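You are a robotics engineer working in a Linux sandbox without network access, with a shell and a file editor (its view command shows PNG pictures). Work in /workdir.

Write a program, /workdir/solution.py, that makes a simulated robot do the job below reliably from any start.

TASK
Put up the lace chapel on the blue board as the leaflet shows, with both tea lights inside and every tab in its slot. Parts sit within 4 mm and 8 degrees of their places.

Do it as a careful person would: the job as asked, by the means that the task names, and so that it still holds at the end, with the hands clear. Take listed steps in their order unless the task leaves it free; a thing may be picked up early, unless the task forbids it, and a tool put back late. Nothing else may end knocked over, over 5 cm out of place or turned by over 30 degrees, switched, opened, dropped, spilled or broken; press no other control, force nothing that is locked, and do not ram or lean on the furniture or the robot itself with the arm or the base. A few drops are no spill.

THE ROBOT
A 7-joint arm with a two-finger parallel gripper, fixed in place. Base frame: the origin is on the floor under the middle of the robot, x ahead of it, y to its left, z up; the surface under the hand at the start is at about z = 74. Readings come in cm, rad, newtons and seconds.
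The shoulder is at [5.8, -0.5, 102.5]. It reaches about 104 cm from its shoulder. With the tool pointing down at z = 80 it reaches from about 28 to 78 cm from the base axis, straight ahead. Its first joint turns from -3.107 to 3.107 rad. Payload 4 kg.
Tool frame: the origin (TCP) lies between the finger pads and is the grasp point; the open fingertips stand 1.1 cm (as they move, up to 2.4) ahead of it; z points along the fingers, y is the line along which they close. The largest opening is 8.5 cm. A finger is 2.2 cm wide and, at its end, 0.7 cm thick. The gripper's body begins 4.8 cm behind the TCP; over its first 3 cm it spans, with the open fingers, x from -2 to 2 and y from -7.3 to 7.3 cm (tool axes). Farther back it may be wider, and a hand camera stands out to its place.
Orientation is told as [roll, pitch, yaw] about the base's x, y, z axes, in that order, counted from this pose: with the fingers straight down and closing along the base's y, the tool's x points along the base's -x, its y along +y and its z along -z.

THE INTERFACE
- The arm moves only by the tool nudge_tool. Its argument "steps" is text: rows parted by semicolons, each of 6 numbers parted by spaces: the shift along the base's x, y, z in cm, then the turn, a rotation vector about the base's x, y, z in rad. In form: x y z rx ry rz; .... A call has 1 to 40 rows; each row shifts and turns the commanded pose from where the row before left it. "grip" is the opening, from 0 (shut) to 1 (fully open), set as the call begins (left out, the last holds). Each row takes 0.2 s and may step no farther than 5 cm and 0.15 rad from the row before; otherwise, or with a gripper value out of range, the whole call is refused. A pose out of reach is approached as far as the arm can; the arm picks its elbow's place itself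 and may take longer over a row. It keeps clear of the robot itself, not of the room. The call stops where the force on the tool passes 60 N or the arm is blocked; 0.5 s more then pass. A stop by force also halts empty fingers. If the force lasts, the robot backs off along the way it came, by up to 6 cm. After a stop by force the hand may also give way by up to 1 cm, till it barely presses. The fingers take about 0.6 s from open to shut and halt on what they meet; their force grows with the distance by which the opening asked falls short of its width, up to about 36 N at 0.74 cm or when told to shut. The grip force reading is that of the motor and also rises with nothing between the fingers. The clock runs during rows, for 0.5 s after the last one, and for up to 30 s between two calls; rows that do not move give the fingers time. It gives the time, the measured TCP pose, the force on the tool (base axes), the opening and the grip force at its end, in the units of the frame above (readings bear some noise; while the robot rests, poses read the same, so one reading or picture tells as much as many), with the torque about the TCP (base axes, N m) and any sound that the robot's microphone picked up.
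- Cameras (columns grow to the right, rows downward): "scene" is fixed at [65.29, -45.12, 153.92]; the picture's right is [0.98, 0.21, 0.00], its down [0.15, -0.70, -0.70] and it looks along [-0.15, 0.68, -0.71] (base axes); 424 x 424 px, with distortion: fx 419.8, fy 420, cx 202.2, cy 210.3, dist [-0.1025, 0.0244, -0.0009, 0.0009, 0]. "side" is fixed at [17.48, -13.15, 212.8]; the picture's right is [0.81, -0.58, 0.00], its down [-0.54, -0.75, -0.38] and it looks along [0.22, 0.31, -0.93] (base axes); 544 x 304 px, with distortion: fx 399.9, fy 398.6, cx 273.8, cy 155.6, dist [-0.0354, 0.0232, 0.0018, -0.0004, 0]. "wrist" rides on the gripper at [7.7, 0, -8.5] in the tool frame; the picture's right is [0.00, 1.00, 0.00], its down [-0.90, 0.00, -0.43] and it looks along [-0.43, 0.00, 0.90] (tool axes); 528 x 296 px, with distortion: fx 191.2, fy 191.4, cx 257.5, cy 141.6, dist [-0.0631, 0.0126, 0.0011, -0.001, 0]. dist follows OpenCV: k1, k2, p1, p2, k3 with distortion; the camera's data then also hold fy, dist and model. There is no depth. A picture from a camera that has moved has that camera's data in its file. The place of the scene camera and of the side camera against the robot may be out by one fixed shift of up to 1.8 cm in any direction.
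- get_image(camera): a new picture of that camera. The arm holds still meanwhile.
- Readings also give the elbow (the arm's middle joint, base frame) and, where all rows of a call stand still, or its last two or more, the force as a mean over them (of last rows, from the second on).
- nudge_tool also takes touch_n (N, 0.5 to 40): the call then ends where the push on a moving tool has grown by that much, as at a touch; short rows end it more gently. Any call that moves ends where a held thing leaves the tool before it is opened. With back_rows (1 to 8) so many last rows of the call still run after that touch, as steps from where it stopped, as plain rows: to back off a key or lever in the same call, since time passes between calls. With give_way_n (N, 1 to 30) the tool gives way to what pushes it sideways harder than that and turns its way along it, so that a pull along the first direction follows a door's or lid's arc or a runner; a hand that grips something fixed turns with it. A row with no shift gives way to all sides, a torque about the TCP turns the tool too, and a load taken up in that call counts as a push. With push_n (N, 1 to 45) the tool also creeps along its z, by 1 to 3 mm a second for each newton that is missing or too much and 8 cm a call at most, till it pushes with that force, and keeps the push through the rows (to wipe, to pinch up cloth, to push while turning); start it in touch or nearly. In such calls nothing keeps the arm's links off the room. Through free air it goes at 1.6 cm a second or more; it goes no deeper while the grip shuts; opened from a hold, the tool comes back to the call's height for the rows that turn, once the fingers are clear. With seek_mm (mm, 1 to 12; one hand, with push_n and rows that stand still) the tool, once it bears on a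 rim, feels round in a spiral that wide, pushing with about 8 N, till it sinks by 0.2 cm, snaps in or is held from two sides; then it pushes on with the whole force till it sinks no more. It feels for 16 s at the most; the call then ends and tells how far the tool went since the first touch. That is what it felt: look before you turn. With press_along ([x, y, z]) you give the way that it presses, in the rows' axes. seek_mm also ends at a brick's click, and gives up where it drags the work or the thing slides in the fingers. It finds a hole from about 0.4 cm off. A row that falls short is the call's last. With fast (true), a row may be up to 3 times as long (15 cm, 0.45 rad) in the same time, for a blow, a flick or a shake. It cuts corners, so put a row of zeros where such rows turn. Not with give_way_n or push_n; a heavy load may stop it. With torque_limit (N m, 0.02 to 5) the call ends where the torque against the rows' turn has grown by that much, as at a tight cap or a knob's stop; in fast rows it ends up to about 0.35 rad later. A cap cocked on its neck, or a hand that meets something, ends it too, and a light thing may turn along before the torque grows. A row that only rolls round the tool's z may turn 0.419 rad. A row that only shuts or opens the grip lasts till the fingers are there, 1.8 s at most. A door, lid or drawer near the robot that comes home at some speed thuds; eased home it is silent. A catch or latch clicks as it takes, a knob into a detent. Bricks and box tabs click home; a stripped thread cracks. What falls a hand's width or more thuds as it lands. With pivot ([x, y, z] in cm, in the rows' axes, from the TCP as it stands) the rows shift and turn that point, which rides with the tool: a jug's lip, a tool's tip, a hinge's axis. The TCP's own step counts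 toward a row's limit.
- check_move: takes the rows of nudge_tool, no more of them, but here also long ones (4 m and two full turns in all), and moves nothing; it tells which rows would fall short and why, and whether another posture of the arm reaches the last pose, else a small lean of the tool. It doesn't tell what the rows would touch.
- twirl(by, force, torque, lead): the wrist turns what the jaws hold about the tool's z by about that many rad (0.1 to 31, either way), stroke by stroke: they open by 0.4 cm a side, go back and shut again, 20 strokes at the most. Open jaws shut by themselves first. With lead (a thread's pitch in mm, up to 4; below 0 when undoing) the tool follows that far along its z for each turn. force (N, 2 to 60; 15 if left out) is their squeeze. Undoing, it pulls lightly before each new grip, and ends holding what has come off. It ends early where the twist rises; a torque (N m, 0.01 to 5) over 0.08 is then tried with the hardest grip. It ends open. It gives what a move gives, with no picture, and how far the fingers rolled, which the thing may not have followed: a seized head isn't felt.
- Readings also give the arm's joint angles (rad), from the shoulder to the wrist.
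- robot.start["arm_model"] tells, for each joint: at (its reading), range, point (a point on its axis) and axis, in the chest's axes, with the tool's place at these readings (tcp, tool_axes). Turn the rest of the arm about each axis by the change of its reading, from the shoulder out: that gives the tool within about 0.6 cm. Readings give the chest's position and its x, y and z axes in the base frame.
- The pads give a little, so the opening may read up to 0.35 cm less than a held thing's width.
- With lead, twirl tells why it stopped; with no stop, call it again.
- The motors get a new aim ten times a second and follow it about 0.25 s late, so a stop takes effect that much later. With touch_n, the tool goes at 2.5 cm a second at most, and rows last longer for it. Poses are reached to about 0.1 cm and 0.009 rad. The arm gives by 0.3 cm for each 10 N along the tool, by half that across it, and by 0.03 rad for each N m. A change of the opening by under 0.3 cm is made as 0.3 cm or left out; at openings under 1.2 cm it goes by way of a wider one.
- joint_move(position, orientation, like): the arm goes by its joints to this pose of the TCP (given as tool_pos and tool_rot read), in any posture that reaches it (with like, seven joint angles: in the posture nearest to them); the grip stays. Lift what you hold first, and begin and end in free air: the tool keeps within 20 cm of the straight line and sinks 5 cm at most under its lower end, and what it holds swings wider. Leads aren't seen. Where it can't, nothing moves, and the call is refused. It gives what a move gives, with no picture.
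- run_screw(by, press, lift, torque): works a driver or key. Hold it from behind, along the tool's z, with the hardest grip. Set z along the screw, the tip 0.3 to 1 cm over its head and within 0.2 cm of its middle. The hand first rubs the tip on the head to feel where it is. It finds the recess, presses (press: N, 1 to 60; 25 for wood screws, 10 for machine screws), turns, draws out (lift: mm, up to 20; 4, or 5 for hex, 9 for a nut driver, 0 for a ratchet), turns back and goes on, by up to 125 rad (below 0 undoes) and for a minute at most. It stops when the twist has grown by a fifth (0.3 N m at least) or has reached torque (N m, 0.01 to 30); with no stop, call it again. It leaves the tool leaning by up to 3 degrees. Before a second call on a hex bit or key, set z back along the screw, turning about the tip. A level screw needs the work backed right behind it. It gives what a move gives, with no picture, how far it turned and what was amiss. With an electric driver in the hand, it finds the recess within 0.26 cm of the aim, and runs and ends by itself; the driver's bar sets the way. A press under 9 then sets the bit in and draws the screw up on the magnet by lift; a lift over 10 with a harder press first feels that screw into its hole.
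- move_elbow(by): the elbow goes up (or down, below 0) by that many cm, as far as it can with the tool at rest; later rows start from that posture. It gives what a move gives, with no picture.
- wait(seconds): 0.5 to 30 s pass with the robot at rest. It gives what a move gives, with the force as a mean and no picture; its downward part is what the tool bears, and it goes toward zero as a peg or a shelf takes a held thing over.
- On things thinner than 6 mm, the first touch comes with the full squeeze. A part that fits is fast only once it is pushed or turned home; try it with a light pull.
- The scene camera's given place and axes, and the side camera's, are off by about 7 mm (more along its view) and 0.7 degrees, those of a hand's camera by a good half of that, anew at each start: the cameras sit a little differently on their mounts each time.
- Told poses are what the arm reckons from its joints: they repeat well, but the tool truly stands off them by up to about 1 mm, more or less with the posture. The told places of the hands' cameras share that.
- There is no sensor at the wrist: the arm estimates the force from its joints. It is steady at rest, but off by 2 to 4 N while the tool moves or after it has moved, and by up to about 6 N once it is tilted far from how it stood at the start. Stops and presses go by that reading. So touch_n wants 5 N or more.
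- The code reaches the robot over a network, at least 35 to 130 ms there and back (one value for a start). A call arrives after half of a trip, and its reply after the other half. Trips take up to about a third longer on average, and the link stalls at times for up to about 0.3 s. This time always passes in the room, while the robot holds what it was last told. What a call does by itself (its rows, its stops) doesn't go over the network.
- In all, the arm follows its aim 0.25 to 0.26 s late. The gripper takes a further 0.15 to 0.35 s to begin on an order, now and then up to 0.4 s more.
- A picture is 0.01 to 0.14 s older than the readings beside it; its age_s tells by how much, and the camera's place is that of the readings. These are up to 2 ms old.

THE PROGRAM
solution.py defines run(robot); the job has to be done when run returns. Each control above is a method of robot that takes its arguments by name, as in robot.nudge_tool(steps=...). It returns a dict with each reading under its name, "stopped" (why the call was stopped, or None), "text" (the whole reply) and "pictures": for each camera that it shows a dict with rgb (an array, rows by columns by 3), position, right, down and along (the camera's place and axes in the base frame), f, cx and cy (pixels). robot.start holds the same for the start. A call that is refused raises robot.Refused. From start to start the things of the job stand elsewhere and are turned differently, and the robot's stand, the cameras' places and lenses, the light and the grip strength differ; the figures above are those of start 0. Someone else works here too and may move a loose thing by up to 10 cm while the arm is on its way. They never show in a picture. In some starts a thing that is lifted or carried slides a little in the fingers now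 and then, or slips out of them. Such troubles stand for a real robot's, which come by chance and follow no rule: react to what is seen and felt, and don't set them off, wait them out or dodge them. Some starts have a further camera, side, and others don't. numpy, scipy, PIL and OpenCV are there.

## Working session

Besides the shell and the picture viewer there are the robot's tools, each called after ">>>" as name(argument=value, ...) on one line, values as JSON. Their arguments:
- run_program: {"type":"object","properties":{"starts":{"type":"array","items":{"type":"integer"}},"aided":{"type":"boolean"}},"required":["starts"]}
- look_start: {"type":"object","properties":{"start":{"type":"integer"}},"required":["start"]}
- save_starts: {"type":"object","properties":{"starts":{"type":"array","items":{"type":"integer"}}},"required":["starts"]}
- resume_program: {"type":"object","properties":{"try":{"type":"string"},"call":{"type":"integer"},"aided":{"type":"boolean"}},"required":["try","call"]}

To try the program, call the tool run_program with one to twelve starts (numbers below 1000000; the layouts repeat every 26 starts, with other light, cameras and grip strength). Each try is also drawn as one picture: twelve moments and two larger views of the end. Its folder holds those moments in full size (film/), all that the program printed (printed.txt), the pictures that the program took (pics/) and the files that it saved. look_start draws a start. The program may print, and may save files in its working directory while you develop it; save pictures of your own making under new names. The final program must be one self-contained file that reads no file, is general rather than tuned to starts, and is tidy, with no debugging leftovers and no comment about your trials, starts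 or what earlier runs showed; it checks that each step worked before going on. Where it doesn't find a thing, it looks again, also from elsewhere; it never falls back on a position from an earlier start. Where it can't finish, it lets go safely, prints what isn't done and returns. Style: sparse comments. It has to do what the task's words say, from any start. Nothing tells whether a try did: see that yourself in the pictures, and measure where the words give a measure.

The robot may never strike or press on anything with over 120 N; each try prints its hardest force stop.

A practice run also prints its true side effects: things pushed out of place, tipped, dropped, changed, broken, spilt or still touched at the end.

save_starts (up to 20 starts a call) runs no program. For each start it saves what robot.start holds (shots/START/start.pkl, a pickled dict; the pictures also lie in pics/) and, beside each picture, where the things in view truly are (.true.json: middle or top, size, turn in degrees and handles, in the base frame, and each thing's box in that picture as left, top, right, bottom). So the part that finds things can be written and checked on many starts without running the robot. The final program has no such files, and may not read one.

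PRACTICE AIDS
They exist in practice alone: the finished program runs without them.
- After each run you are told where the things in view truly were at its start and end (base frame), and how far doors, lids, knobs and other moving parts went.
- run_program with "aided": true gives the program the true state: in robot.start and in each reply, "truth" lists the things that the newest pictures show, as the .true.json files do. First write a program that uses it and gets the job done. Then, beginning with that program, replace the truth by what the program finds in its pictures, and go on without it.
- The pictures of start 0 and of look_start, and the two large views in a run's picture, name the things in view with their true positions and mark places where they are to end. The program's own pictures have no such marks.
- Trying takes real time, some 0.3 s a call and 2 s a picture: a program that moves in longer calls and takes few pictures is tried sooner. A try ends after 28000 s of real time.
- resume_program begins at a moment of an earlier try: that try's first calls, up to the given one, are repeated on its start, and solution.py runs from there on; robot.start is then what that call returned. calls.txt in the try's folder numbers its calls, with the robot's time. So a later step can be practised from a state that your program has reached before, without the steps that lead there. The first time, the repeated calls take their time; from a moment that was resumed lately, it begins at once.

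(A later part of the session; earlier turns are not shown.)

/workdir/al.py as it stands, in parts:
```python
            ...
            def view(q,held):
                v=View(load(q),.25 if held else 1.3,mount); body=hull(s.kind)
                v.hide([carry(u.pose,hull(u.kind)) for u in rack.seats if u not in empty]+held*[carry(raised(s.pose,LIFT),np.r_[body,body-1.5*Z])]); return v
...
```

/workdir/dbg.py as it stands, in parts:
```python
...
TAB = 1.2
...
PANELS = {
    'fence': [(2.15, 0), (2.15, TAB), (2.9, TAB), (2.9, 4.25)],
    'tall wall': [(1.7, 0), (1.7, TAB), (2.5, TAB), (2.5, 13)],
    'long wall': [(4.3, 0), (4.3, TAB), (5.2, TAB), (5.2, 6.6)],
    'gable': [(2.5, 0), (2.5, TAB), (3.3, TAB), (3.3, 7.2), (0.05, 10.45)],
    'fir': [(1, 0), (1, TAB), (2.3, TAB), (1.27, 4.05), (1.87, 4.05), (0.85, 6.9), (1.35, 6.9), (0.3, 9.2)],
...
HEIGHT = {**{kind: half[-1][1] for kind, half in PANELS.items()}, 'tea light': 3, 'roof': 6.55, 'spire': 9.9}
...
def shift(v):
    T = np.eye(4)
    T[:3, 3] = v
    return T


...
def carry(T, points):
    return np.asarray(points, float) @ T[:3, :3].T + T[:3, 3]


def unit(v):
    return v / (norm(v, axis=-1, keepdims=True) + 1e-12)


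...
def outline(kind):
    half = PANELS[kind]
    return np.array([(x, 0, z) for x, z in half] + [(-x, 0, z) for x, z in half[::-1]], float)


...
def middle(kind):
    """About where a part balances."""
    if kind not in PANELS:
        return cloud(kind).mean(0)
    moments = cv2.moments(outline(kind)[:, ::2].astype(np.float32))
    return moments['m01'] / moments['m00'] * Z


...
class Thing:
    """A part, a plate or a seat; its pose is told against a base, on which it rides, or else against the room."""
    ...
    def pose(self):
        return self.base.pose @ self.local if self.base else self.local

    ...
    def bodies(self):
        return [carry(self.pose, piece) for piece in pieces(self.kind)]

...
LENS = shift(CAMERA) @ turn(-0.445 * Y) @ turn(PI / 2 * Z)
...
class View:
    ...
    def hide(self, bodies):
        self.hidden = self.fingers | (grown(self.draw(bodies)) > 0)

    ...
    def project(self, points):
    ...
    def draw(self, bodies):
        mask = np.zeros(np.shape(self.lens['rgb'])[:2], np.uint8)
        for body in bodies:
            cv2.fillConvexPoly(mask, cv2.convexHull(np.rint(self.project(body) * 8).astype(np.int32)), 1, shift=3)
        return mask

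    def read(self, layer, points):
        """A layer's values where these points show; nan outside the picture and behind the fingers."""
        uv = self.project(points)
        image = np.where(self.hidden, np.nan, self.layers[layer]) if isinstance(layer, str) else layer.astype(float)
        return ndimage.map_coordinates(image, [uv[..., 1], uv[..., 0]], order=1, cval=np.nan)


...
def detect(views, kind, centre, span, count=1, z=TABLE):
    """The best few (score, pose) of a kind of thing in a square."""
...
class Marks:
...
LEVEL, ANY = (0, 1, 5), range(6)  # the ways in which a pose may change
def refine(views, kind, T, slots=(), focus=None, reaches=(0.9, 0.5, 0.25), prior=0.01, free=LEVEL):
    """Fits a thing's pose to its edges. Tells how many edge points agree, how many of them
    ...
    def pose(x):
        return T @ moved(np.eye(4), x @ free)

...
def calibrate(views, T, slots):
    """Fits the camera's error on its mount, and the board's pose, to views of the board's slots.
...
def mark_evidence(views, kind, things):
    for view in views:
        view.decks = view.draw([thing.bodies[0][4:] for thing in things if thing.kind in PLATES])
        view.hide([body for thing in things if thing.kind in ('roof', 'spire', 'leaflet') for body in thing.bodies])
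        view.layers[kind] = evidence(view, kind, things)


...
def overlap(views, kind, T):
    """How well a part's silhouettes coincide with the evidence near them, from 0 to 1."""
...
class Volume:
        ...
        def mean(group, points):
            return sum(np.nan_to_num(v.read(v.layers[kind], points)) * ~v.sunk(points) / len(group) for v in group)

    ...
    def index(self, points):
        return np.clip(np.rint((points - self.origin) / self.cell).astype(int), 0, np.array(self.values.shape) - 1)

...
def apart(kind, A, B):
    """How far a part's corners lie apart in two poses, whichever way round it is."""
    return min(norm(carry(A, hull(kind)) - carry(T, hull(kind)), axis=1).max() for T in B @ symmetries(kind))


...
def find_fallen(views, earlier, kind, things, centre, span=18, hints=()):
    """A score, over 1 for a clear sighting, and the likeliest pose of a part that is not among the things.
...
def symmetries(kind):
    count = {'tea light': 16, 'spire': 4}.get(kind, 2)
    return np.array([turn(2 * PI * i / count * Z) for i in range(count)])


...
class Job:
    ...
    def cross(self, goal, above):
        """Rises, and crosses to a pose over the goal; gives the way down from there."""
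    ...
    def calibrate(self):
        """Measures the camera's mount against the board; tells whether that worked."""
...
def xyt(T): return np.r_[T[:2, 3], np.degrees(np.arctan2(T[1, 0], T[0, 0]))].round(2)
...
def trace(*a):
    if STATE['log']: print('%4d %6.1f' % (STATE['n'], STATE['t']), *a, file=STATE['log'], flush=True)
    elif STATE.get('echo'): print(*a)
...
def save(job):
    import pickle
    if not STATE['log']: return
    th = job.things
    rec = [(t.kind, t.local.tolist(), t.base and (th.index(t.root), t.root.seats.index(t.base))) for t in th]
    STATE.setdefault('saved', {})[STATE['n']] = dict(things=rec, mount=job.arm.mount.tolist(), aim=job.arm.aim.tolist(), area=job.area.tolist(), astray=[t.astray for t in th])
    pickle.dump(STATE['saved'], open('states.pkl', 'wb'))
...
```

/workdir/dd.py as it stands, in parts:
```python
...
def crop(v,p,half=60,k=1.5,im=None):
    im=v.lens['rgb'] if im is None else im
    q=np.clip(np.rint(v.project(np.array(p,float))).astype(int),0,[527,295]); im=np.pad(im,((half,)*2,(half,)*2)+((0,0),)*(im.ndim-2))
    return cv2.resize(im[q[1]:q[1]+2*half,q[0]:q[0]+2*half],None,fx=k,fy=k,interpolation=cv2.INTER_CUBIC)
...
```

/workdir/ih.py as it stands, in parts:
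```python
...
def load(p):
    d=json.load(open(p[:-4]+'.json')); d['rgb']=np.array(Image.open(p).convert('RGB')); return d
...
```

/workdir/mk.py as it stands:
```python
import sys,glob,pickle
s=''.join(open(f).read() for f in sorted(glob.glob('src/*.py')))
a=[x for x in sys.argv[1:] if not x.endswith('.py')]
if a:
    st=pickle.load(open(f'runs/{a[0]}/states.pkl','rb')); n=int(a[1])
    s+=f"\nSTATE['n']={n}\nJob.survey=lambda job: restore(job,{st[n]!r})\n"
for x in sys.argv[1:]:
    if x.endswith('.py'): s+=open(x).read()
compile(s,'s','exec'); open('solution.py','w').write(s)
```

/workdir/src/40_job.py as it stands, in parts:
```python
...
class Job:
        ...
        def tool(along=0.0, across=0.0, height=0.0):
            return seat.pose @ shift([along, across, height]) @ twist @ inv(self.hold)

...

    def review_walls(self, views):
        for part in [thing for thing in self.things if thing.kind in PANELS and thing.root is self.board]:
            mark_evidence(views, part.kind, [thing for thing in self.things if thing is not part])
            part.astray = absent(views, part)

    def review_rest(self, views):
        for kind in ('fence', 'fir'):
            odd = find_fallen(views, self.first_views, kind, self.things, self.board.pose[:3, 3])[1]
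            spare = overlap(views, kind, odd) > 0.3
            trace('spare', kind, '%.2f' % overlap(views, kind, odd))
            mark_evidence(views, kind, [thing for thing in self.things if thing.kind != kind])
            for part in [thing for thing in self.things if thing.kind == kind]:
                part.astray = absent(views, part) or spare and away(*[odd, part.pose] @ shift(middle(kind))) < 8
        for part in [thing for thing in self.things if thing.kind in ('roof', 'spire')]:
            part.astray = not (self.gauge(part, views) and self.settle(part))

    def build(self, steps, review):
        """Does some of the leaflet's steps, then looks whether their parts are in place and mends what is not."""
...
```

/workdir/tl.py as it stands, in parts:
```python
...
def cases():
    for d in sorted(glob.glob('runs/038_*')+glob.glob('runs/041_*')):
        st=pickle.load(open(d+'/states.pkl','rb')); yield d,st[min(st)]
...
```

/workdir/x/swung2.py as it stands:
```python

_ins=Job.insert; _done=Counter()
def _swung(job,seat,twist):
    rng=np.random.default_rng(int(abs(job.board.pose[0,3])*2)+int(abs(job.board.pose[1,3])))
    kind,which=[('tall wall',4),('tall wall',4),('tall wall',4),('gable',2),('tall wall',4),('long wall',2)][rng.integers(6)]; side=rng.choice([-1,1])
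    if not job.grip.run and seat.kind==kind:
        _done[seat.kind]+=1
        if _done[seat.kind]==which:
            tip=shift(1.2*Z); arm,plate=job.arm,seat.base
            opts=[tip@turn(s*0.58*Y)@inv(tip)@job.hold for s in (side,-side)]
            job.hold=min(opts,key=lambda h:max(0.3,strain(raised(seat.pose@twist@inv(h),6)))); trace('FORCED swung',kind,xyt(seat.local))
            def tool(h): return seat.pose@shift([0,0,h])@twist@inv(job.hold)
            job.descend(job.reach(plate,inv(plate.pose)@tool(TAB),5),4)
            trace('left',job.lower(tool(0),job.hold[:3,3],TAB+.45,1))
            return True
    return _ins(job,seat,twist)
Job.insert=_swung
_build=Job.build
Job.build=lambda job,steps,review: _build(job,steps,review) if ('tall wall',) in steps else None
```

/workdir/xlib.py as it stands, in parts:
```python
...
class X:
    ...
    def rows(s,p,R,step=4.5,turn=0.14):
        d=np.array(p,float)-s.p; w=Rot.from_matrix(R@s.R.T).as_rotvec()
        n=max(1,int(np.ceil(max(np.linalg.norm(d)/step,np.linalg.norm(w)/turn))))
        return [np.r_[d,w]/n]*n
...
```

```bash
cd /workdir && cmp solution.py keep/final_075.py; ls keep/078/5; nproc; python3 - <<'E'
import glob
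s=''.join(open(f).read() for f in sorted(glob.glob('src/*.py')))
open('dbg.py','w').write(s)
E
cat > wl.py <<'E'
import pickle,glob,sys,time
from multiprocessing import Pool
from dbg import *
from PIL import Image
def case(d):
    C=pickle.load(open(d+'/cases.pkl','rb')); c=[c for c in C.values() if c['case']['centre'] is None][0]
    th=[Thing(k,np.array(l)) for k,l,b in c['things']]
    for t,(k,l,b) in zip(th,c['things']):
        if b: t.base=th[b[0]].seats[b[1]]
    V=[]
    for n in c['case']['views']:
        p=pickle.load(open(d+'/view%d.pkl'%n,'rb')); p['rgb']=cv2.imdecode(p['rgb'],1); V.append(View(p,p['opening'],np.array(c['mount'])))
    return th,V
def one(d):
    th,V=case(d); board=[t for t in th if t.kind=='board'][0]; out=d+' '+''.join(l[12:] for l in open(d+'/log.txt') if 'FORCED' in l).strip()+'\n'
    for p in [t for t in th if t.kind in PANELS and t.root is board]:
        mark_evidence(V,p.kind,[t for t in th if t is not p])
        found=np.concatenate([v.layers[p.kind][v.draw(p.bodies[1:])>0] for v in V])
        f=refine(V,p.kind,p.pose,reaches=(0.3,0.2,0.15),prior=0.3,free=ANY)
        out+='   %-10s %s pres %.2f overlap %.2f fit n %d share %.2f apart %.2f\n'%(p.kind,xyt(p.base.local),found.sum()/(abs(found).sum()+200),overlap(V,p.kind,p.pose),f.count,f.share,apart(p.kind,f.pose,p.pose))
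    for kind in ('long wall','gable','tall wall'):
        t=time.time(); sc,T=find_fallen(V,[],kind,th,board.pose[:3,3])
        out+='   spare %-10s score %.2f overlap %.2f at %s  %.0fs\n'%(kind,sc,overlap(V,kind,T),carry(inv(board.pose)@T,middle(kind)).round(1),time.time()-t)
    return out
if __name__=='__main__':
    for o in Pool(3).imap(one,sorted(glob.glob(sys.argv[1]))): print(o,end='',flush=True)
E
timeout 550 python3 wl.py 'keep/078/*'
```

```text
calls.pkl
cases.pkl
log.txt
states.pkl
view324.pkl
view326.pkl
view328.pkl
view330.pkl
view333.pkl
view336.pkl
view339.pkl
2
keep/078/1 
   gable      [-1.6  2.8 90. ] pres 0.86 overlap 0.78 fit n 53 share 0.48 apart 0.04
   gable      [  9.4   2.8 -90. ] pres 0.86 overlap 0.89 fit n 68 share 0.82 apart 0.07
   long wall  [3.9 6.4 0. ] pres 0.70 overlap 0.73 fit n 78 share 0.63 apart 0.17
   long wall  [  3.9  -0.8 180. ] pres 0.93 overlap 0.87 fit n 98 share 0.73 apart 0.12
   tall wall  [-6.8  5.6  0. ] pres 0.32 overlap 0.52 fit n 33 share 0.24 apart 0.83
   tall wall  [-9.6  2.8 90. ] pres 0.90 overlap 0.70 fit n 72 share 0.70 apart 0.39
   tall wall  [ -6.8   0.  180. ] pres 0.83 overlap 0.69 fit n 60 share 0.62 apart 0.39
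   tall wall  [ -4.    2.8 -90. ] pres 0.68 overlap 0.64 fit n 27 share 0.53 apart 0.30
   spare long wall  score 0.45 overlap 0.14 at [-8.4  1.9  9.7]  16s
   spare gable      score 0.28 overlap 0.21 at [-7.9  3.4 11.2]  16s
   spare tall wall  score 0.34 overlap 0.25 at [-7.9  3.9 10.5]  15s
keep/078/10 FORCED swung tall wall [ -4.    2.8 -90. ]
   gable      [  9.4   2.8 -90. ] pres 0.84 overlap 0.83 fit n 107 share 0.67 apart 0.13
   gable      [-1.6  2.8 90. ] pres 0.88 overlap 0.48 fit n 58 share 0.44 apart 0.35
   long wall  [  3.9  -0.8 180. ] pres 0.92 overlap 0.79 fit n 62 share 0.50 apart 0.13
   long wall  [3.9 6.4 0. ] pres 0.93 overlap 0.71 fit n 85 share 0.63 apart 0.10
   tall wall  [-6.8  5.6  0. ] pres 0.81 overlap 0.50 fit n 27 share 0.65 apart 0.48
   tall wall  [-9.6  2.8 90. ] pres 0.53 overlap 0.55 fit n 35 share 0.75 apart 0.38
   tall wall  [ -6.8   0.  180. ] pres 0.81 overlap 0.59 fit n 37 share 0.60 apart 0.10
   tall wall  [ -4.    2.8 -90. ] pres 0.09 overlap 0.16 fit n 1 share 0.06 apart 0.19
   spare long wall  score 0.62 overlap 0.52 at [-3.   6.3  5.1]  15s
   spare gable      score 0.75 overlap 0.60 at [-2.6  3.5  4.6]  15s
   spare tall wall  score 1.39 overlap 0.78 at [-2.7  5.5  4.1]  15s
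keep/078/13 FORCED swung tall wall [ -4.    2.8 -90. ]
   gable      [-1.6  2.8 90. ] pres 0.83 overlap 0.49 fit n 63 share 0.36 apart 0.11
   gable      [  9.4   2.8 -90. ] pres 0.77 overlap 0.81 fit n 89 share 0.77 apart 0.06
   long wall  [  3.9  -0.8 180. ] pres 0.87 overlap 0.68 fit n 60 share 0.48 apart 0.05
   long wall  [3.9 6.4 0. ] pres 0.74 overlap 0.76 fit n 79 share 0.73 apart 0.06
   tall wall  [-6.8  5.6  0. ] pres 0.45 overlap 0.58 fit n 16 share 0.42 apart 0.12
   tall wall  [-9.6  2.8 90. ] pres 0.61 overlap 0.42 fit n 5 share 1.00 apart 0.11
   tall wall  [ -6.8   0.  180. ] pres 0.53 overlap 0.49 fit n 47 share 0.53 apart 0.40
   tall wall  [ -4.    2.8 -90. ] pres -0.38 overlap 0.15 fit n 27 share 0.10 apart 0.60
   spare long wall  score 1.16 overlap 0.68 at [-3.9 -0.8  5. ]  17s
   spare gable      score 1.16 overlap 0.68 at [-3.9 -1.4  5.1]  17s
   spare tall wall  score 1.31 overlap 0.83 at [-3.9  0.3  4.4]  16s
keep/078/17 FORCED swung tall wall [ -4.    2.8 -90. ]
   gable      [-1.6  2.8 90. ] pres 0.86 overlap 0.61 fit n 49 share 0.51 apart 0.24
   gable      [  9.4   2.8 -90. ] pres 0.86 overlap 0.88 fit n 55 share 0.81 apart 0.09
   long wall  [  3.9  -0.8 180. ] pres 0.89 overlap 0.70 fit n 76 share 0.59 apart 0.06
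   long wall  [3.9 6.4 0. ] pres 0.81 overlap 0.79 fit n 41 share 0.59 apart 0.03
   tall wall  [-6.8  5.6  0. ] pres 0.51 overlap 0.63 fit n 10 share 0.28 apart 0.58
   tall wall  [-9.6  2.8 90. ] pres 0.91 overlap 0.75 fit n 28 share 0.76 apart 0.11
   tall wall  [ -6.8   0.  180. ] pres 0.83 overlap 0.51 fit n 65 share 0.67 apart 0.43
   tall wall  [ -4.    2.8 -90. ] pres 0.10 overlap 0.25 fit n 16 share 0.31 apart 0.48
   spare long wall  score 1.03 overlap 0.70 at [-4.  -1.2  5. ]  16s
   spare gable      score 1.21 overlap 0.69 at [-4.1 -1.9  5.1]  17s
   spare tall wall  score 1.36 overlap 0.83 at [-4.  -0.1  4.5]  17s
keep/078/2 FORCED swung long wall [3.9 6.4 0. ]
   gable      [-1.6  2.8 90. ] pres 0.61 overlap 0.57 fit n 53 share 0.56 apart 0.08
   gable      [  9.4   2.8 -90. ] pres 0.79 overlap 0.79 fit n 77 share 0.47 apart 0.12
   long wall  [  3.9  -0.8 180. ] pres 0.82 overlap 0.80 fit n 76 share 0.50 apart 0.09
   long wall  [3.9 6.4 0. ] pres -0.34 overlap 0.19 fit n 5 share 0.05 apart 0.03
   tall wall  [-6.8  5.6  0. ] pres 0.80 overlap 0.53 fit n 16 share 0.58 apart 0.08
   tall wall  [-9.6  2.8 90. ] pres 0.60 overlap 0.63 fit n 13 share 0.40 apart 0.16
   tall wall  [ -6.8   0.  180. ] pres 0.83 overlap 0.75 fit n 40 share 0.54 apart 0.05
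   tall wall  [ -4.    2.8 -90. ] pres 0.60 overlap 0.46 fit n 12 share 0.21 apart 0.38
   spare long wall  score 1.75 overlap 0.91 at [ 1.6 10.7  1.4]  15s
   spare gable      score 1.19 overlap 0.82 at [ 2.1 10.6  1.5]  15s
   spare tall wall  score 1.03 overlap 0.76 at [ 0.4 11.2  0.5]  16s
keep/078/22 FORCED swung gable [  9.4   2.8 -90. ]
   gable      [-1.6  2.8 90. ] pres 0.80 overlap 0.80 fit n 50 share 0.64 apart 0.15
   gable      [  9.4   2.8 -90. ] pres 0.25 overlap 0.54 fit n 31 share 0.29 apart 0.25
   long wall  [3.9 6.4 0. ] pres 0.51 overlap 0.63 fit n 75 share 0.64 apart 0.09
   long wall  [  3.9  -0.8 180. ] pres 0.89 overlap 0.84 fit n 89 share 0.66 apart 0.12
   tall wall  [-6.8  5.6  0. ] pres -0.07 overlap 0.41 fit n 21 share 0.75 apart 0.09
   tall wall  [-9.6  2.8 90. ] pres 0.77 overlap 0.81 fit n 23 share 0.96 apart 0.39
   tall wall  [ -6.8   0.  180. ] pres 0.89 overlap 0.82 fit n 38 share 0.59 apart 0.03
   tall wall  [ -4.    2.8 -90. ] pres 0.27 overlap 0.48 fit n 18 share 0.85 apart 0.33
   spare long wall  score 0.56 overlap 0.44 at [-17.   24.4   1.9]  15s
   spare gable      score 0.60 overlap 0.58 at [9.4 4.8 5.4]  16s
   spare tall wall  score 0.59 overlap 0.44 at [-18.7  26.4   1.8]  14s
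keep/078/5 FORCED swung tall wall [ -4.    2.8 -90. ]
   gable      [-1.6  2.8 90. ] pres 0.83 overlap 0.43 fit n 19 share 0.20 apart 0.38
   gable      [  9.4   2.8 -90. ] pres 0.66 overlap 0.79 fit n 54 share 0.53 apart 0.13
   long wall  [3.9 6.4 0. ] pres 0.56 overlap 0.66 fit n 86 share 0.74 apart 0.09
   long wall  [  3.9  -0.8 180. ] pres 0.93 overlap 0.62 fit n 60 share 0.48 apart 0.11
   tall wall  [-6.8  5.6  0. ] pres -0.35 overlap 0.26 fit n 31 share 0.88 apart 0.38
   tall wall  [-9.6  2.8 90. ] pres 0.61 overlap 0.70 fit n 19 share 0.74 apart 0.08
   tall wall  [ -6.8   0.  180. ] pres 0.54 overlap 0.37 fit n 47 share 0.59 apart 0.42
   tall wall  [ -4.    2.8 -90. ] pres -0.24 overlap 0.13 fit n 3 share 0.06 apart 1.62
   spare long wall  score 0.75 overlap 0.55 at [-3.3 -0.7  5.1]  9s
   spare gable      score 1.00 overlap 0.74 at [-3.1 -1.5  4.5]  9s
   spare tall wall  score 1.69 overlap 0.91 at [-2.7  0.2  4.2]  8s
keep/078/7 FORCED swung tall wall [ -6.8   0.  180. ]
   gable      [-1.6  2.8 90. ] pres 0.84 overlap 0.57 fit n 50 share 0.48 apart 0.07
   gable      [  9.4   2.8 -90. ] pres 0.88 overlap 0.90 fit n 71 share 0.61 apart 0.07
   long wall  [3.9 6.4 0. ] pres 0.83 overlap 0.81 fit n 93 share 0.69 apart 0.05
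   long wall  [  3.9  -0.8 180. ] pres 0.93 overlap 0.66 fit n 81 share 0.61 apart 0.03
   tall wall  [-6.8  5.6  0. ] pres 0.41 overlap 0.47 fit n 70 share 0.84 apart 0.41
   tall wall  [-9.6  2.8 90. ] pres 0.80 overlap 0.59 fit n 33 share 0.68 apart 0.50
   tall wall  [ -4.    2.8 -90. ] pres 0.24 overlap 0.29 fit n 45 share 0.49 apart 0.41
   tall wall  [ -6.8   0.  180. ] pres -0.49 overlap 0.10 fit n 0 share 0.02 apart 0.00
   spare long wall  score 1.34 overlap 0.72 at [-6.5 -3.1  2. ]  9s
   spare gable      score 1.03 overlap 0.67 at [-7.1 -2.9  2. ]  9s
   spare tall wall  score 1.79 overlap 0.95 at [-5.4 -4.1  1.9]  9s
```

```bash
cd /workdir && python3 - <<'E'
p='src/40_job.py'; s=open(p).read()
a=s.index("    def review_walls(self, views):"); b=s.index("        for kind in ('fence', 'fir'):")
s=s[:a]+'''    def review_walls(self, views):
        """Marks the wall that shows least in its place as astray, if one like it is seen elsewhere."""
        def presence(wall):
            mark_evidence(views, wall.kind, [thing for thing in self.things if thing is not wall])
            return overlap(views, wall.kind, wall.pose)

        part = min([thing for thing in self.things if thing.kind in PANELS and thing.root is self.board], key=presence)
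        trace('WALLS', part.kind, xyt(part.base.local), '%.2f' % presence(part))
        if presence(part) < 0.35:
            score, T = find_fallen(views, self.first_views, part.kind, self.things, self.board.pose[:3, 3])
            trace('WALLS spare %.2f' % score)
            if score > 1.1:
                part.base, part.local, part.astray = None, T, True

    def review_rest(self, views):
        """Marks the fences, firs and roofs that are out of place as astray."""
'''+s[b:]
open(p,'w').write(s)
E
ls runs/078_start5/pics | head -2; ls runs/075_start666/pics | wc -l; ls -d runs/*/pics | wc -l; rm -f v/a.png; python3 - <<'E'
from ih import *
ps=sorted(glob.glob('keep/pics676/*_wrist.png'))
ks=[166,168,170,454,457,459]
for q in ps:
    n=int(q.split('/')[-1][:3])
    if 255<n<330: print(n,tool(q)[:3,3].round(1),end='; ')
E
```

```text
000_scene.json
000_scene.png
278
245
256 [46.  51.1 88.6]; 258 [64.1 22.7 96.2]; 260 [64.1 22.7 91.2]; 279 [43.5 48.2 95.1]; 281 [43.5 48.2 91.3]; 287 [43.5 48.2 88.6]; 290 [ 64.2  26.7 104.3]; 292 [64.3 26.6 91.2]; 310 [40.9 45.4 95.2]; 313 [40.9 45.3 91.4]; 318 [40.9 45.4 88.7]; 324 [ 54.8  23.3 100.1]; 327 [41.9 24.6 92. ]; 329 [58.5 38.7 97.6]; 
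```

```bash
cd /workdir && python3 - <<'E'
from ih import *
from PIL import ImageDraw
ks=[256,258,260,287,290,292,454,457,459]
im=Image.new('RGB',(180*9,510))
for i,k in enumerate(ks):
    a=Image.open('keep/pics676/%03d_wrist.png'%k).convert('RGB').crop((228,20,288,190)).resize((180,510),Image.BICUBIC); ImageDraw.Draw(a).text((3,3),str(k),fill='red'); im.paste(a,(180*i,0))
im.save('v/a.png')
E
python3 mk.py x/swung2.py
```

```text
(no output)
```

View /workdir/v/a.png

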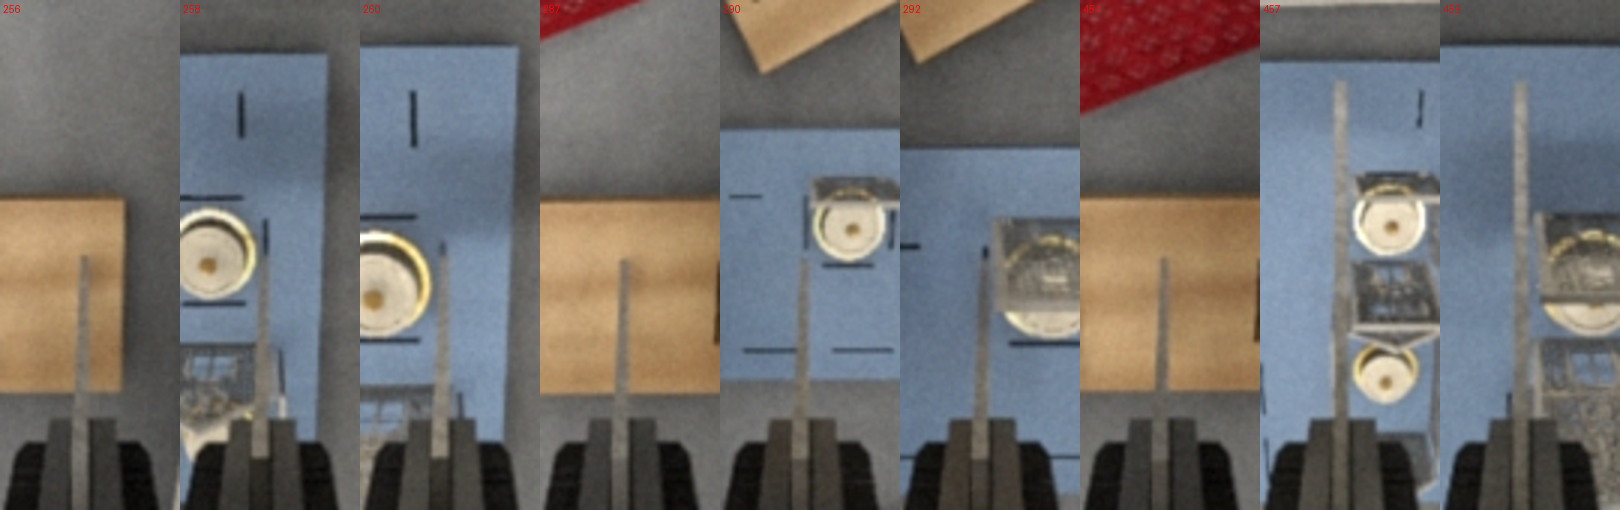

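```bash
cd /workdir && cat > hv.py <<'E'
import glob,json,sys,pickle,numpy as np
from PIL import Image
from dbg import *
def load(p):
    d=json.load(open(p[:-4]+'.json')); d['rgb']=np.array(Image.open(p).convert('RGB')); return d
def tool(q):
    d=json.load(open(q[:-4]+'.json')); T=shift(d['position']); T[:3,:3]=np.array([d['right'],d['down'],d['along']]).T
    return T@inv(LENS)
def one(d):
    ps=sorted(glob.glob(d+'/*_wrist.png'),key=lambda p:int(p.split('/')[-1].split('_')[0]))[1:]
    if len(ps)<60: return []
    V=[View(load(q),0,np.eye(4)) for q in ps[6:14]]; c=np.mean([tool(q)[:2,3] for q in ps[6:14]],0)
    T=detect(V,'board',c,12)[0][1]; slots=[s for s in Thing('board',T).seats if s.kind in PANELS]
    share,mount,B=max([calibrate(V,U,slots) for U in T@symmetries('board')],key=itemgetter(0))
    out=[]
    if share<0.55: return out
    for s in Thing('board',B).seats:
        if s.kind not in PANELS: continue
        hits=[]
        for q in ps[20:]:
            L=inv(s.pose)@tool(q)
            if abs(L[1,3])<0.45 and abs(L[1,1])>0.998 and abs(L[0,3])<4.5 and HEIGHT[s.kind]+2.8<L[2,3]<HEIGHT[s.kind]+6.2: hits.append((q,L))
        if hits:
            q,L=hits[0]; out.append((q,s.kind,mount,s.pose@shift([0,L[1,3],TAB+4])))
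    return out
R=[]
for d in ['keep/pics676']+sorted(glob.glob('runs/07[0-5]_*/pics'))[::-1]:
    if '676' in d and 'runs' in d: continue
    try: R+=one(d)
    except Exception as e: print(d,e)
    pickle.dump(R,open('hv.pkl','wb')); print(d,len(R),flush=True)
E
nohup python3 hv.py > hv.out 2>&1 &
```

```text
(no output)
```

>>> run_program(starts=[2,5,7,10,13])

```text
start 2: the program ran to its end; ended at 586 s after 365 calls; force stops 0; side effects: none; picture: runs/079_start2/film.png
truly, at the start (base frame, cm): blue slotted board middle [61.3, 10.5, 75.1], turned -123.0 degrees; lace fence middle [30.3, 21.8, 76.8], turned -45.0 degrees; lace fence middle [33.0, 24.5, 76.8], turned -45.0 degrees; lace fence middle [35.7, 27.2, 76.8], turned -45.0 degrees; lace fence middle [38.4, 29.9, 76.8], turned -45.0 degrees; tall lace wall middle [41.2, 32.7, 81.1], turned -45.0 degrees; tall lace wall middle [43.9, 35.4, 81.1], turned -45.0 degrees; tall lace wall middle [46.5, 38.1, 81.1], turned -45.0 degrees; tall lace wall middle [49.2, 40.7, 81.1], turned -45.0 degrees; lace fir middle [65.6, -16.3, 79.2], turned -50.0 degrees; lace fir middle [68.5, -13.8, 79.2], turned -50.0 degrees; lace fir middle [71.4, -11.4, 79.2], turned -50.0 degrees; long lace wall middle [74.3, -8.9, 77.9], turned -50.0 degrees; long lace wall middle [77.2, -6.5, 77.9], turned -50.0 degrees; lace gable middle [80.1, -4.0, 79.9], turned -50.0 degrees; lace gable middle [83.0, -1.6, 79.9], turned -50.0 degrees
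truly, at the end (base frame, cm): blue slotted board middle [61.4, 10.4, 75.1], turned -122.0 degrees; lace fence middle [30.3, 21.8, 76.8], turned -45.0 degrees; lace fence middle [33.0, 24.5, 76.8], turned -45.0 degrees; lace fence middle [35.7, 27.2, 76.8], turned -45.0 degrees; lace fence middle [38.4, 29.9, 76.8], turned -45.0 degrees; tall lace wall middle [65.9, 12.3, 81.1], turned -32.0 degrees; tall lace wall middle [65.1, 16.1, 81.1], turned 58.0 degrees; tall lace wall middle [69.1, 17.2, 81.1], turned -32.0 degrees; tall lace wall middle [69.8, 13.1, 81.1], turned 58.0 degrees; lace fir middle [65.5, -16.4, 79.2], turned -50.0 degrees; lace fir middle [68.4, -13.9, 79.2], turned -50.0 degrees; lace fir middle [71.3, -11.5, 79.2], turned -50.0 degrees; long lace wall middle [59.9, 9.5, 79.1], turned 57.0 degrees; long lace wall middle [64.7, 3.7, 77.9], turned 58.0 degrees; lace gable middle [58.8, 1.0, 79.9], turned -32.0 degrees; lace gable middle [64.7, 10.3, 79.9], turned -32.0 degrees
Not in place: 1 x spire, 1 x roof, 4 x fence, 3 x fir

start 5: the program ran to its end; ended at 740 s after 456 calls; force stops 0; side effects: none; picture: runs/079_start5/film.png
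truly, at the start (base frame, cm): blue slotted board middle [47.4, 28.0, 75.1], turned -40.0 degrees; lace fence middle [18.6, 31.8, 76.8], turned -47.0 degrees; lace fence middle [21.4, 34.4, 76.8], turned -47.0 degrees; lace fence middle [24.2, 37.0, 76.8], turned -47.0 degrees; lace fence middle [26.9, 39.6, 76.8], turned -47.0 degrees; tall lace wall middle [29.8, 42.3, 81.1], turned -47.0 degrees; tall lace wall middle [32.6, 44.9, 81.1], turned -47.0 degrees; tall lace wall middle [35.3, 47.5, 81.1], turned -47.0 degrees; tall lace wall middle [38.1, 50.1, 81.1], turned -47.0 degrees; lace fir middle [60.0, -4.7, 79.2], turned -33.0 degrees; lace fir middle [62.1, -1.5, 79.2], turned -33.0 degrees; lace fir middle [64.2, 1.7, 79.2], turned -33.0 degrees; long lace wall middle [66.2, 4.8, 77.9], turned -33.0 degrees; long lace wall middle [68.3, 8.0, 77.9], turned -33.0 degrees; lace gable middle [70.4, 11.2, 79.9], turned -33.0 degrees; lace gable middle [72.5, 14.4, 79.9], turned -33.0 degrees
truly, at the end (base frame, cm): blue slotted board middle [47.4, 28.0, 75.1], turned -40.0 degrees; lace fence middle [18.5, 31.6, 76.8], turned -47.0 degrees; lace fence middle [21.3, 34.2, 76.8], turned -47.0 degrees; lace fence middle [24.0, 36.8, 76.8], turned -47.0 degrees; lace fence middle [26.8, 39.4, 76.8], turned -47.0 degrees; tall lace wall middle [46.1, 32.7, 81.1], turned -130.0 degrees; tall lace wall middle [42.0, 32.3, 81.1], turned 140.0 degrees; tall lace wall middle [45.8, 36.7, 81.1], turned 140.0 degrees; tall lace wall middle [41.7, 36.4, 81.1], turned -130.0 degrees; lace fir middle [60.0, -4.8, 79.2], turned -33.0 degrees; lace fir middle [62.1, -1.6, 79.2], turned -33.0 degrees; lace fir middle [64.1, 1.6, 79.2], turned -33.0 degrees; long lace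 wall middle [49.8, 24.9, 77.9], turned -40.0 degrees; long lace wall middle [54.5, 30.4, 77.9], turned -40.0 degrees; lace gable middle [56.3, 24.0, 79.9], turned 50.0 degrees; lace gable middle [47.9, 31.2, 79.9], turned 50.0 degrees
Not in place: 1 x spire, 1 x roof, 4 x fence, 3 x fir

start 7: the program ran to its end; ended at 549 s after 377 calls; force stops 0; side effects: none; picture: runs/079_start7/film.png
truly, at the start (base frame, cm): blue slotted board middle [45.7, 26.4, 75.1], turned -40.0 degrees; lace fence middle [18.8, 32.9, 76.8], turned -45.0 degrees; lace fence middle [21.4, 35.6, 76.8], turned -45.0 degrees; lace fence middle [24.1, 38.3, 76.8], turned -45.0 degrees; lace fence middle [26.8, 41.0, 76.8], turned -45.0 degrees; tall lace wall middle [29.5, 43.8, 81.1], turned -45.0 degrees; tall lace wall middle [32.2, 46.5, 81.1], turned -45.0 degrees; tall lace wall middle [34.9, 49.2, 81.1], turned -45.0 degrees; tall lace wall middle [37.5, 51.9, 81.1], turned -45.0 degrees; lace fir middle [58.0, 2.8, 79.2], turned -53.0 degrees; lace fir middle [61.1, 5.1, 79.2], turned -53.0 degrees; lace fir middle [64.1, 7.4, 79.2], turned -53.0 degrees; long lace wall middle [67.2, 9.6, 77.9], turned -53.0 degrees; long lace wall middle [70.2, 11.9, 77.9], turned -53.0 degrees; lace gable middle [73.3, 14.2, 79.9], turned -53.0 degrees; lace gable middle [76.3, 16.4, 79.9], turned -53.0 degrees
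truly, at the end (base frame, cm): blue slotted board middle [45.7, 26.4, 75.1], turned -40.0 degrees; lace fence middle [18.7, 32.8, 76.8], turned -45.0 degrees; lace fence middle [21.3, 35.5, 76.8], turned -45.0 degrees; lace fence middle [24.0, 38.2, 76.8], turned -45.0 degrees; lace fence middle [26.7, 40.9, 76.8], turned -45.0 degrees; tall lace wall middle [44.6, 30.9, 81.1], turned -130.0 degrees; tall lace wall middle [40.0, 34.7, 81.1], turned -130.0 degrees; tall lace wall middle [44.1, 34.9, 81.1], turned 140.0 degrees; tall lace wall middle [40.4, 30.5, 81.1], turned 140.0 degrees; lace fir middle [58.0, 2.8, 79.2], turned -53.0 degrees; lace fir middle [61.0, 5.0, 79.2], turned -53.0 degrees; lace fir middle [64.1, 7.3, 79.2], turned -53.0 degrees; long lace wall middle [48.2, 23.3, 77.9], turned -40.0 degrees; long lace wall middle [52.8, 28.8, 77.9], turned -40.0 degrees; lace gable middle [54.7, 22.5, 79.9], turned 50.0 degrees; lace gable middle [46.3, 29.6, 79.9], turned 50.0 degrees
Not in place: 1 x spire, 1 x roof, 4 x fence, 3 x fir

start 10: the program ran to its end; ended at 532 s after 358 calls; force stops 0; side effects: none; picture: runs/079_start10/film.png
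truly, at the start (base frame, cm): blue slotted board middle [46.4, -27.4, 75.1], turned -156.0 degrees; lace fence middle [30.1, -7.2, 76.8], turned -88.0 degrees; lace fence middle [33.9, -7.1, 76.8], turned -88.0 degrees; lace fence middle [37.7, -6.9, 76.8], turned -88.0 degrees; lace fence middle [41.5, -6.8, 76.8], turned -88.0 degrees; tall lace wall middle [45.5, -6.6, 81.1], turned -88.0 degrees; tall lace wall middle [49.3, -6.4, 81.1], turned -88.0 degrees; tall lace wall middle [53.1, -6.3, 81.1], turned -88.0 degrees; tall lace wall middle [56.9, -6.1, 81.1], turned -88.0 degrees; lace fir middle [39.1, -58.4, 79.2], turned -86.0 degrees; lace fir middle [42.9, -58.2, 79.2], turned -86.0 degrees; lace fir middle [46.7, -57.9, 79.2], turned -86.0 degrees; long lace wall middle [50.5, -57.6, 77.9], turned -86.0 degrees; long lace wall middle [54.3, -57.4, 77.9], turned -86.0 degrees; lace gable middle [58.1, -57.1, 79.9], turned -86.0 degrees; lace gable middle [61.9, -56.8, 79.9], turned -86.0 degrees
truly, at the end (base frame, cm): blue slotted board middle [46.4, -27.3, 75.1], turned -157.0 degrees; lace fence middle [30.1, -7.2, 76.8], turned -88.0 degrees; lace fence middle [33.9, -7.1, 76.8], turned -88.0 degrees; lace fence middle [37.7, -6.9, 76.8], turned -88.0 degrees; lace fence middle [41.5, -6.8, 76.8], turned -88.0 degrees; tall lace wall middle [51.8, -30.6, 78.3], turned 21.0 degrees; tall lace wall middle [52.6, -24.8, 81.1], turned 23.0 degrees; tall lace wall middle [56.4, -26.0, 81.1], turned -67.0 degrees; tall lace wall middle [54.8, -29.6, 81.1], turned 23.0 degrees; lace fir middle [39.0, -58.4, 79.2], turned -86.0 degrees; lace fir middle [42.8, -58.1, 79.2], turned -86.0 degrees; lace fir middle [46.6, -57.9, 79.2], turned -86.0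 degrees; long lace wall middle [45.4, -34.7, 77.9], turned 23.0 degrees; long lace wall middle [42.5, -28.2, 77.9], turned 23.0 degrees; lace gable middle [48.9, -29.3, 79.9], turned -67.0 degrees; lace gable middle [38.8, -33.6, 79.9], turned 113.0 degrees
Not in place: 1 x spire, 1 x roof, 4 x fence, 3 x fir

start 13: the program ran to its end; ended at 831 s after 495 calls; force stops 0; side effects: none; picture: runs/079_start13/film.png
truly, at the start (base frame, cm): blue slotted board middle [46.3, -10.4, 75.1], turned -172.0 degrees; lace fence middle [35.5, 9.2, 76.8], turned -91.0 degrees; lace fence middle [39.3, 9.1, 76.8], turned -91.0 degrees; lace fence middle [43.1, 9.0, 76.8], turned -91.0 degrees; lace fence middle [46.9, 9.0, 76.8], turned -91.0 degrees; tall lace wall middle [50.8, 8.9, 81.1], turned -91.0 degrees; tall lace wall middle [54.6, 8.8, 81.1], turned -91.0 degrees; tall lace wall middle [58.4, 8.7, 81.1], turned -91.0 degrees; tall lace wall middle [62.2, 8.6, 81.1], turned -91.0 degrees; lace fir middle [35.2, -29.8, 79.2], turned -92.0 degrees; lace fir middle [39.0, -30.0, 79.2], turned -92.0 degrees; lace fir middle [42.8, -30.1, 79.2], turned -92.0 degrees; long lace wall middle [46.6, -30.2, 77.9], turned -92.0 degrees; long lace wall middle [50.4, -30.4, 77.9], turned -92.0 degrees; lace gable middle [54.1, -30.5, 79.9], turned -92.0 degrees; lace gable middle [57.9, -30.6, 79.9], turned -92.0 degrees
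truly, at the end (base frame, cm): blue slotted board middle [46.2, -10.4, 75.1], turned -172.0 degrees; lace fence middle [35.4, 9.2, 76.8], turned -91.0 degrees; lace fence middle [39.2, 9.1, 76.8], turned -91.0 degrees; lace fence middle [43.0, 9.0, 76.8], turned -91.0 degrees; lace fence middle [46.8, 8.9, 76.8], turned -91.0 degrees; tall lace wall middle [52.9, -9.4, 81.1], turned -172.0 degrees; tall lace wall middle [50.6, -12.5, 81.1], turned 99.0 degrees; tall lace wall middle [56.1, -11.7, 81.1], turned 99.0 degrees; tall lace wall middle [53.8, -14.9, 81.1], turned -172.0 degrees; lace fir middle [35.1, -29.9, 79.2], turned -92.0 degrees; lace fir middle [38.9, -30.0, 79.2], turned -92.0 degrees; lace fir middle [42.7, -30.1, 79.2], turned -92.0 degrees; long lace wall middle [43.3, -17.3, 77.9], turned 9.0 degrees; long lace wall middle [42.3, -10.2, 77.9], turned 8.0 degrees; lace gable middle [37.4, -14.5, 79.9], turned -81.0 degrees; lace gable middle [48.2, -12.9, 79.9], turned -82.0 degrees
Not in place: 1 x spire, 1 x roof, 4 x fence, 3 x fir
```

```bash
cd /workdir && cp keep/final_075.py solution.py; tail -2 hv.out; mkdir -p keep/079; for r in runs/079_*; do n=${r##*start}; mkdir -p keep/079/$n; cp $r/*.pkl $r/log.txt keep/079/$n/; echo == $r; sed -n '/FORCED/,$p' $r/log.txt | grep -E "FORCED| left |TROUBLE|FOUND|PUSH|RESCUE|WALLS" | grep -v TRY| cut -c1-120 | head -14; done; grep WALLS runs/079_start7/log.txt; timeout 300 python3 wl.py 'keep/079/10'
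```

```text
runs/070_start641/pics 574
runs/070_start640/pics 589
== runs/079_start10
 328  472.8 FORCED swung tall wall [ -4.    2.8 -90. ]
 336  485.3 left 1.0575241807139548
 355  519.1 WALLS tall wall [ -4.    2.8 -90. ] 0.30
 355  519.1 WALLS spare 0.86
== runs/079_start13
 311  445.6 FORCED swung tall wall [ -6.8   0.  180. ]
 322  461.4 left 0.525038637145613
 339  490.7 WALLS tall wall [ -6.8   0.  180. ] 0.05
 339  490.7 WALLS spare 1.94
 356  525.8 FOUND 1.83 ('tall wall', [[-0.083, -0.01, -0.997, 57.551], [-0.997, -0.0, 0.083, -6.146], [-0.001, 1.0, -0.0
 356  525.8 RESCUE cost 80.4 = pick 56.5 (own 11.1) put 0.8 then 23.0 w (5, 6.4) at [-0.  -2.   4.2] dir [ 0.    0.99 -0
 356  525.8 PUSH 13.911991313058271 True [0.21 2.49 0.   0.   0.   0.  ] [-0.15 -0.26 -0.96]
 385  600.0 FOUND 1.76 ('tall wall', [[0.083, 0.003, -0.997, 57.732], [0.996, -0.024, 0.083, -3.906], [-0.023, -1.0, -0.
 385  600.0 RESCUE cost 30.0 = pick 11.4 (own 10.3) put 0.1 then 18.4 w (5, 6.4) at [ 0.  -2.   6.8] dir [0.   0.99 0.16
 409  659.0 SET deck left -0.02
 430  691.4 FOUND 1.84 ('tall wall', [[-0.99, -0.039, -0.138, 33.055], [-0.138, -0.006, 0.99, -14.092], [-0.039, 0.999, 
 430  691.4 RESCUE cost 12.4 = pick 12.4 (own 10.2) put 0.0 then 0.0 w (0.25, 2.5) at [-0.   0.  14.3] dir [ 0.  0. -1.]
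 474  784.5 FOUND 1.40 ('tall wall', [[0.989, -0.145, -0.016, 53.02], [0.145, 0.989, -0.001, -9.383], [0.016, -0.001, 1.
 492  827.5 WALLS tall wall [-9.6  2.8 90. ] 0.61
== runs/079_start2
 220  368.6 FORCED swung long wall [  3.9  -0.8 180. ]
 228  383.1 left 3.4344522923412626
 362  580.7 WALLS tall wall [ -4.    2.8 -90. ] 0.52
== runs/079_start5
 312  446.3 FORCED swung tall wall [ -4.    2.8 -90. ]
 323  463.1 left 0.4648527456235456
 343  494.5 WALLS tall wall [ -4.    2.8 -90. ] 0.13
 343  494.5 WALLS spare 1.32
 359  532.6 FOUND 1.49 ('tall wall', [[0.008, -0.757, -0.653, 48.645], [-0.003, 0.653, -0.757, 35.782], [1.0, 0.008, 0.0
 359  532.6 RESCUE cost 14.7 = pick 8.6 (own 6.0) put 2.1 then 4.0 w (0.25, 1.3) at [-2.5  0.  11.9] dir [ 0.84  0.   -0
 408  644.5 FOUND 1.65 ('tall wall', [[-0.689, -0.725, 0.015, 29.569], [0.725, -0.689, 0.015, 41.956], [-0.001, 0.021, 1
 453  724.3 WALLS tall wall [ -4.    2.8 -90. ] 0.32
 453  724.3 WALLS spare 0.16
== runs/079_start7
 312  444.6 FORCED swung tall wall [ -4.    2.8 -90. ]
 313  446.4 !! {'stopped': 'stopped in row 5: the held thing left the tool; the commanded pose is now the measured one'}
 313  446.4 TROUBLE the part left the tool [ 29.42  43.54 135.48] 97.69
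 332  475.0 FOUND 1.74 ('tall wall', [[-0.71, -0.705, 0.003, 29.389], [0.705, -0.71, 0.002, 43.606], [0.001, 0.004, 1.0,
 374  543.8 WALLS tall wall [ -4.    2.8 -90. ] 0.37
 374  543.8 WALLS tall wall [ -4.    2.8 -90. ] 0.37
keep/079/10 FORCED swung tall wall [ -4.    2.8 -90. ]
   gable      [  9.4   2.8 -90. ] pres 0.83 overlap 0.84 fit n 98 share 0.62 apart 0.17
   gable      [-1.6  2.8 90. ] pres 0.86 overlap 0.70 fit n 47 share 0.30 apart 0.13
   long wall  [  3.9  -0.8 180. ] pres 0.91 overlap 0.85 fit n 70 share 0.54 apart 0.09
   long wall  [3.9 6.4 0. ] pres 0.94 overlap 0.82 fit n 90 share 0.66 apart 0.04
   tall wall  [-6.8  5.6  0. ] pres 0.64 overlap 0.51 fit n 24 share 0.48 apart 1.15
   tall wall  [-9.6  2.8 90. ] pres 0.65 overlap 0.59 fit n 48 share 0.88 apart 0.45
   tall wall  [ -6.8   0.  180. ] pres 0.57 overlap 0.62 fit n 10 share 0.19 apart 0.46
   tall wall  [ -4.    2.8 -90. ] pres 0.19 overlap 0.30 fit n 19 share 0.05 apart 0.93
   spare long wall  score 0.53 overlap 0.41 at [-5.2  6.1  7.1]  9s
   spare gable      score 0.71 overlap 0.52 at [-3.9  7.   5.9]  9s
   spare tall wall  score 0.62 overlap 0.46 at [-3.4 11.8  4.4]  9s
```

```bash
cd /workdir && sed -i 's/            if score > 1.1:\n                part.base/XX/' src/40_job.py && python3 - <<'E'
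p='src/40_job.py'; s=open(p).read()
a="            if score > 1.1:\n                part.base, part.local, part.astray"; assert a in s
open(p,'w').write(s.replace(a,a.replace('1.1','0.7')))
E
cat > hv2.py <<'E'
import glob,json,sys,pickle,numpy as np
from PIL import Image,ImageDraw
from dbg import *
def load(p):
    d=json.load(open(p[:-4]+'.json')); d['rgb']=np.array(Image.open(p).convert('RGB')); return d
def measure(view,kind,T):
    corners=carry(T,outline(kind)); end=corners[view.project(corners)[:,1].argmin()]
    normal=T[:3,1]; out=unit(np.cross(normal,np.cross(normal,view.pose[:3,1])))
    steps=np.r_[np.linspace(-3.5,-1.2,12),np.linspace(1.2,3.5,12)]
    points=end+steps[:,None,None]*out+np.linspace(-0.6,0.6,25)[:,None]*normal
    view.hide([])
    r,b=view.read('r',points),view.read('b',points)
    cool=(b-r)/(b+r+0.01); sides=cool[:,[0,-1]].min(1); 
    dip=cool[:,8:17].min(1)/np.maximum(sides,.01); lit=r[:,8:17].min(1)/r[:,[0,-1]].min(1)>0.7
    ok=(sides>0.12)&lit
    return steps,ok,dip,points
if __name__=='__main__':
    R=pickle.load(open('hv.pkl','rb')); rows=[]
    for q,kind,mount,T in R:
        if kind!='tall wall': continue
        v=View(load(q),0.25,mount); steps,ok,dip,pts=measure(v,kind,T)
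        inner,outer=slice(0,12),slice(12,24)
        rows.append((q,kind,(ok&(dip<0.6))[inner].sum(),(ok&(dip>=0.6))[inner].sum(),(ok&(dip<0.6))[outer].sum(),(ok&(dip>=0.6))[outer].sum(),dip[inner][ok[inner]],dip[outer][ok[outer]],v.project(pts[:,12])))
    print(len(rows)); print('inner dip',np.percentile(np.concatenate([r[6] for r in rows]),[1,10,50,90,99]).round(2),'outer',np.percentile(np.concatenate([r[7] for r in rows]),[1,3,10,50,90]).round(2))
    for i in (2,3,4,5): print(['in line','in bare','out line','out bare'][i-2],np.bincount([r[i] for r in rows],minlength=13))
    rows.sort(key=lambda r:-max(r[3],r[4]))
    im=Image.new('RGB',(180*9,510))
    for i,r in enumerate(rows[:9]):
        print(r[:6]); a=Image.open(r[0]).convert('RGB'); cx=int(r[8][0,0]); a=a.crop((cx-30,20,cx+30,190)).resize((180,510),Image.BICUBIC); d=ImageDraw.Draw(a)
        for u,w in r[8]: d.point(((u-cx+30.5)*3,(w-19.5)*3),fill='red')
        im.paste(a,(180*i,0))
    im.save('v/a.png')
E
rm -f v/a.png; python3 hv2.py
```

```text
157
inner dip [-0.46 -0.32 -0.07  0.18  0.4 ] outer [0.9  0.94 0.97 1.01 1.06]
in line [20  8 12 28 19  5  8 25 27  3  0  1  1]
in bare [157   0   0   0   0   0   0   0   0   0   0   0   0]
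out line [156   0   0   0   0   0   0   0   0   0   1   0   0]
out bare [ 3  0  1  3  0 13 21  4  0  3 63 10 36]
('keep/pics676/459_wrist.png', 'tall wall', np.int64(4), np.int64(0), np.int64(10), np.int64(0))
('keep/pics676/260_wrist.png', 'tall wall', np.int64(7), np.int64(0), np.int64(0), np.int64(12))
('keep/pics676/292_wrist.png', 'tall wall', np.int64(8), np.int64(0), np.int64(0), np.int64(10))
('runs/075_start690/pics/292_wrist.png', 'tall wall', np.int64(5), np.int64(0), np.int64(0), np.int64(3))
('runs/075_start690/pics/322_wrist.png', 'tall wall', np.int64(2), np.int64(0), np.int64(0), np.int64(12))
('runs/075_start690/pics/353_wrist.png', 'tall wall', np.int64(1), np.int64(0), np.int64(0), np.int64(3))
('runs/075_start690/pics/262_wrist.png', 'tall wall', np.int64(8), np.int64(0), np.int64(0), np.int64(12))
('runs/075_start675/pics/524_wrist.png', 'tall wall', np.int64(4), np.int64(0), np.int64(0), np.int64(11))
('runs/075_start675/pics/260_wrist.png', 'tall wall', np.int64(7), np.int64(0), np.int64(0), np.int64(12))
```

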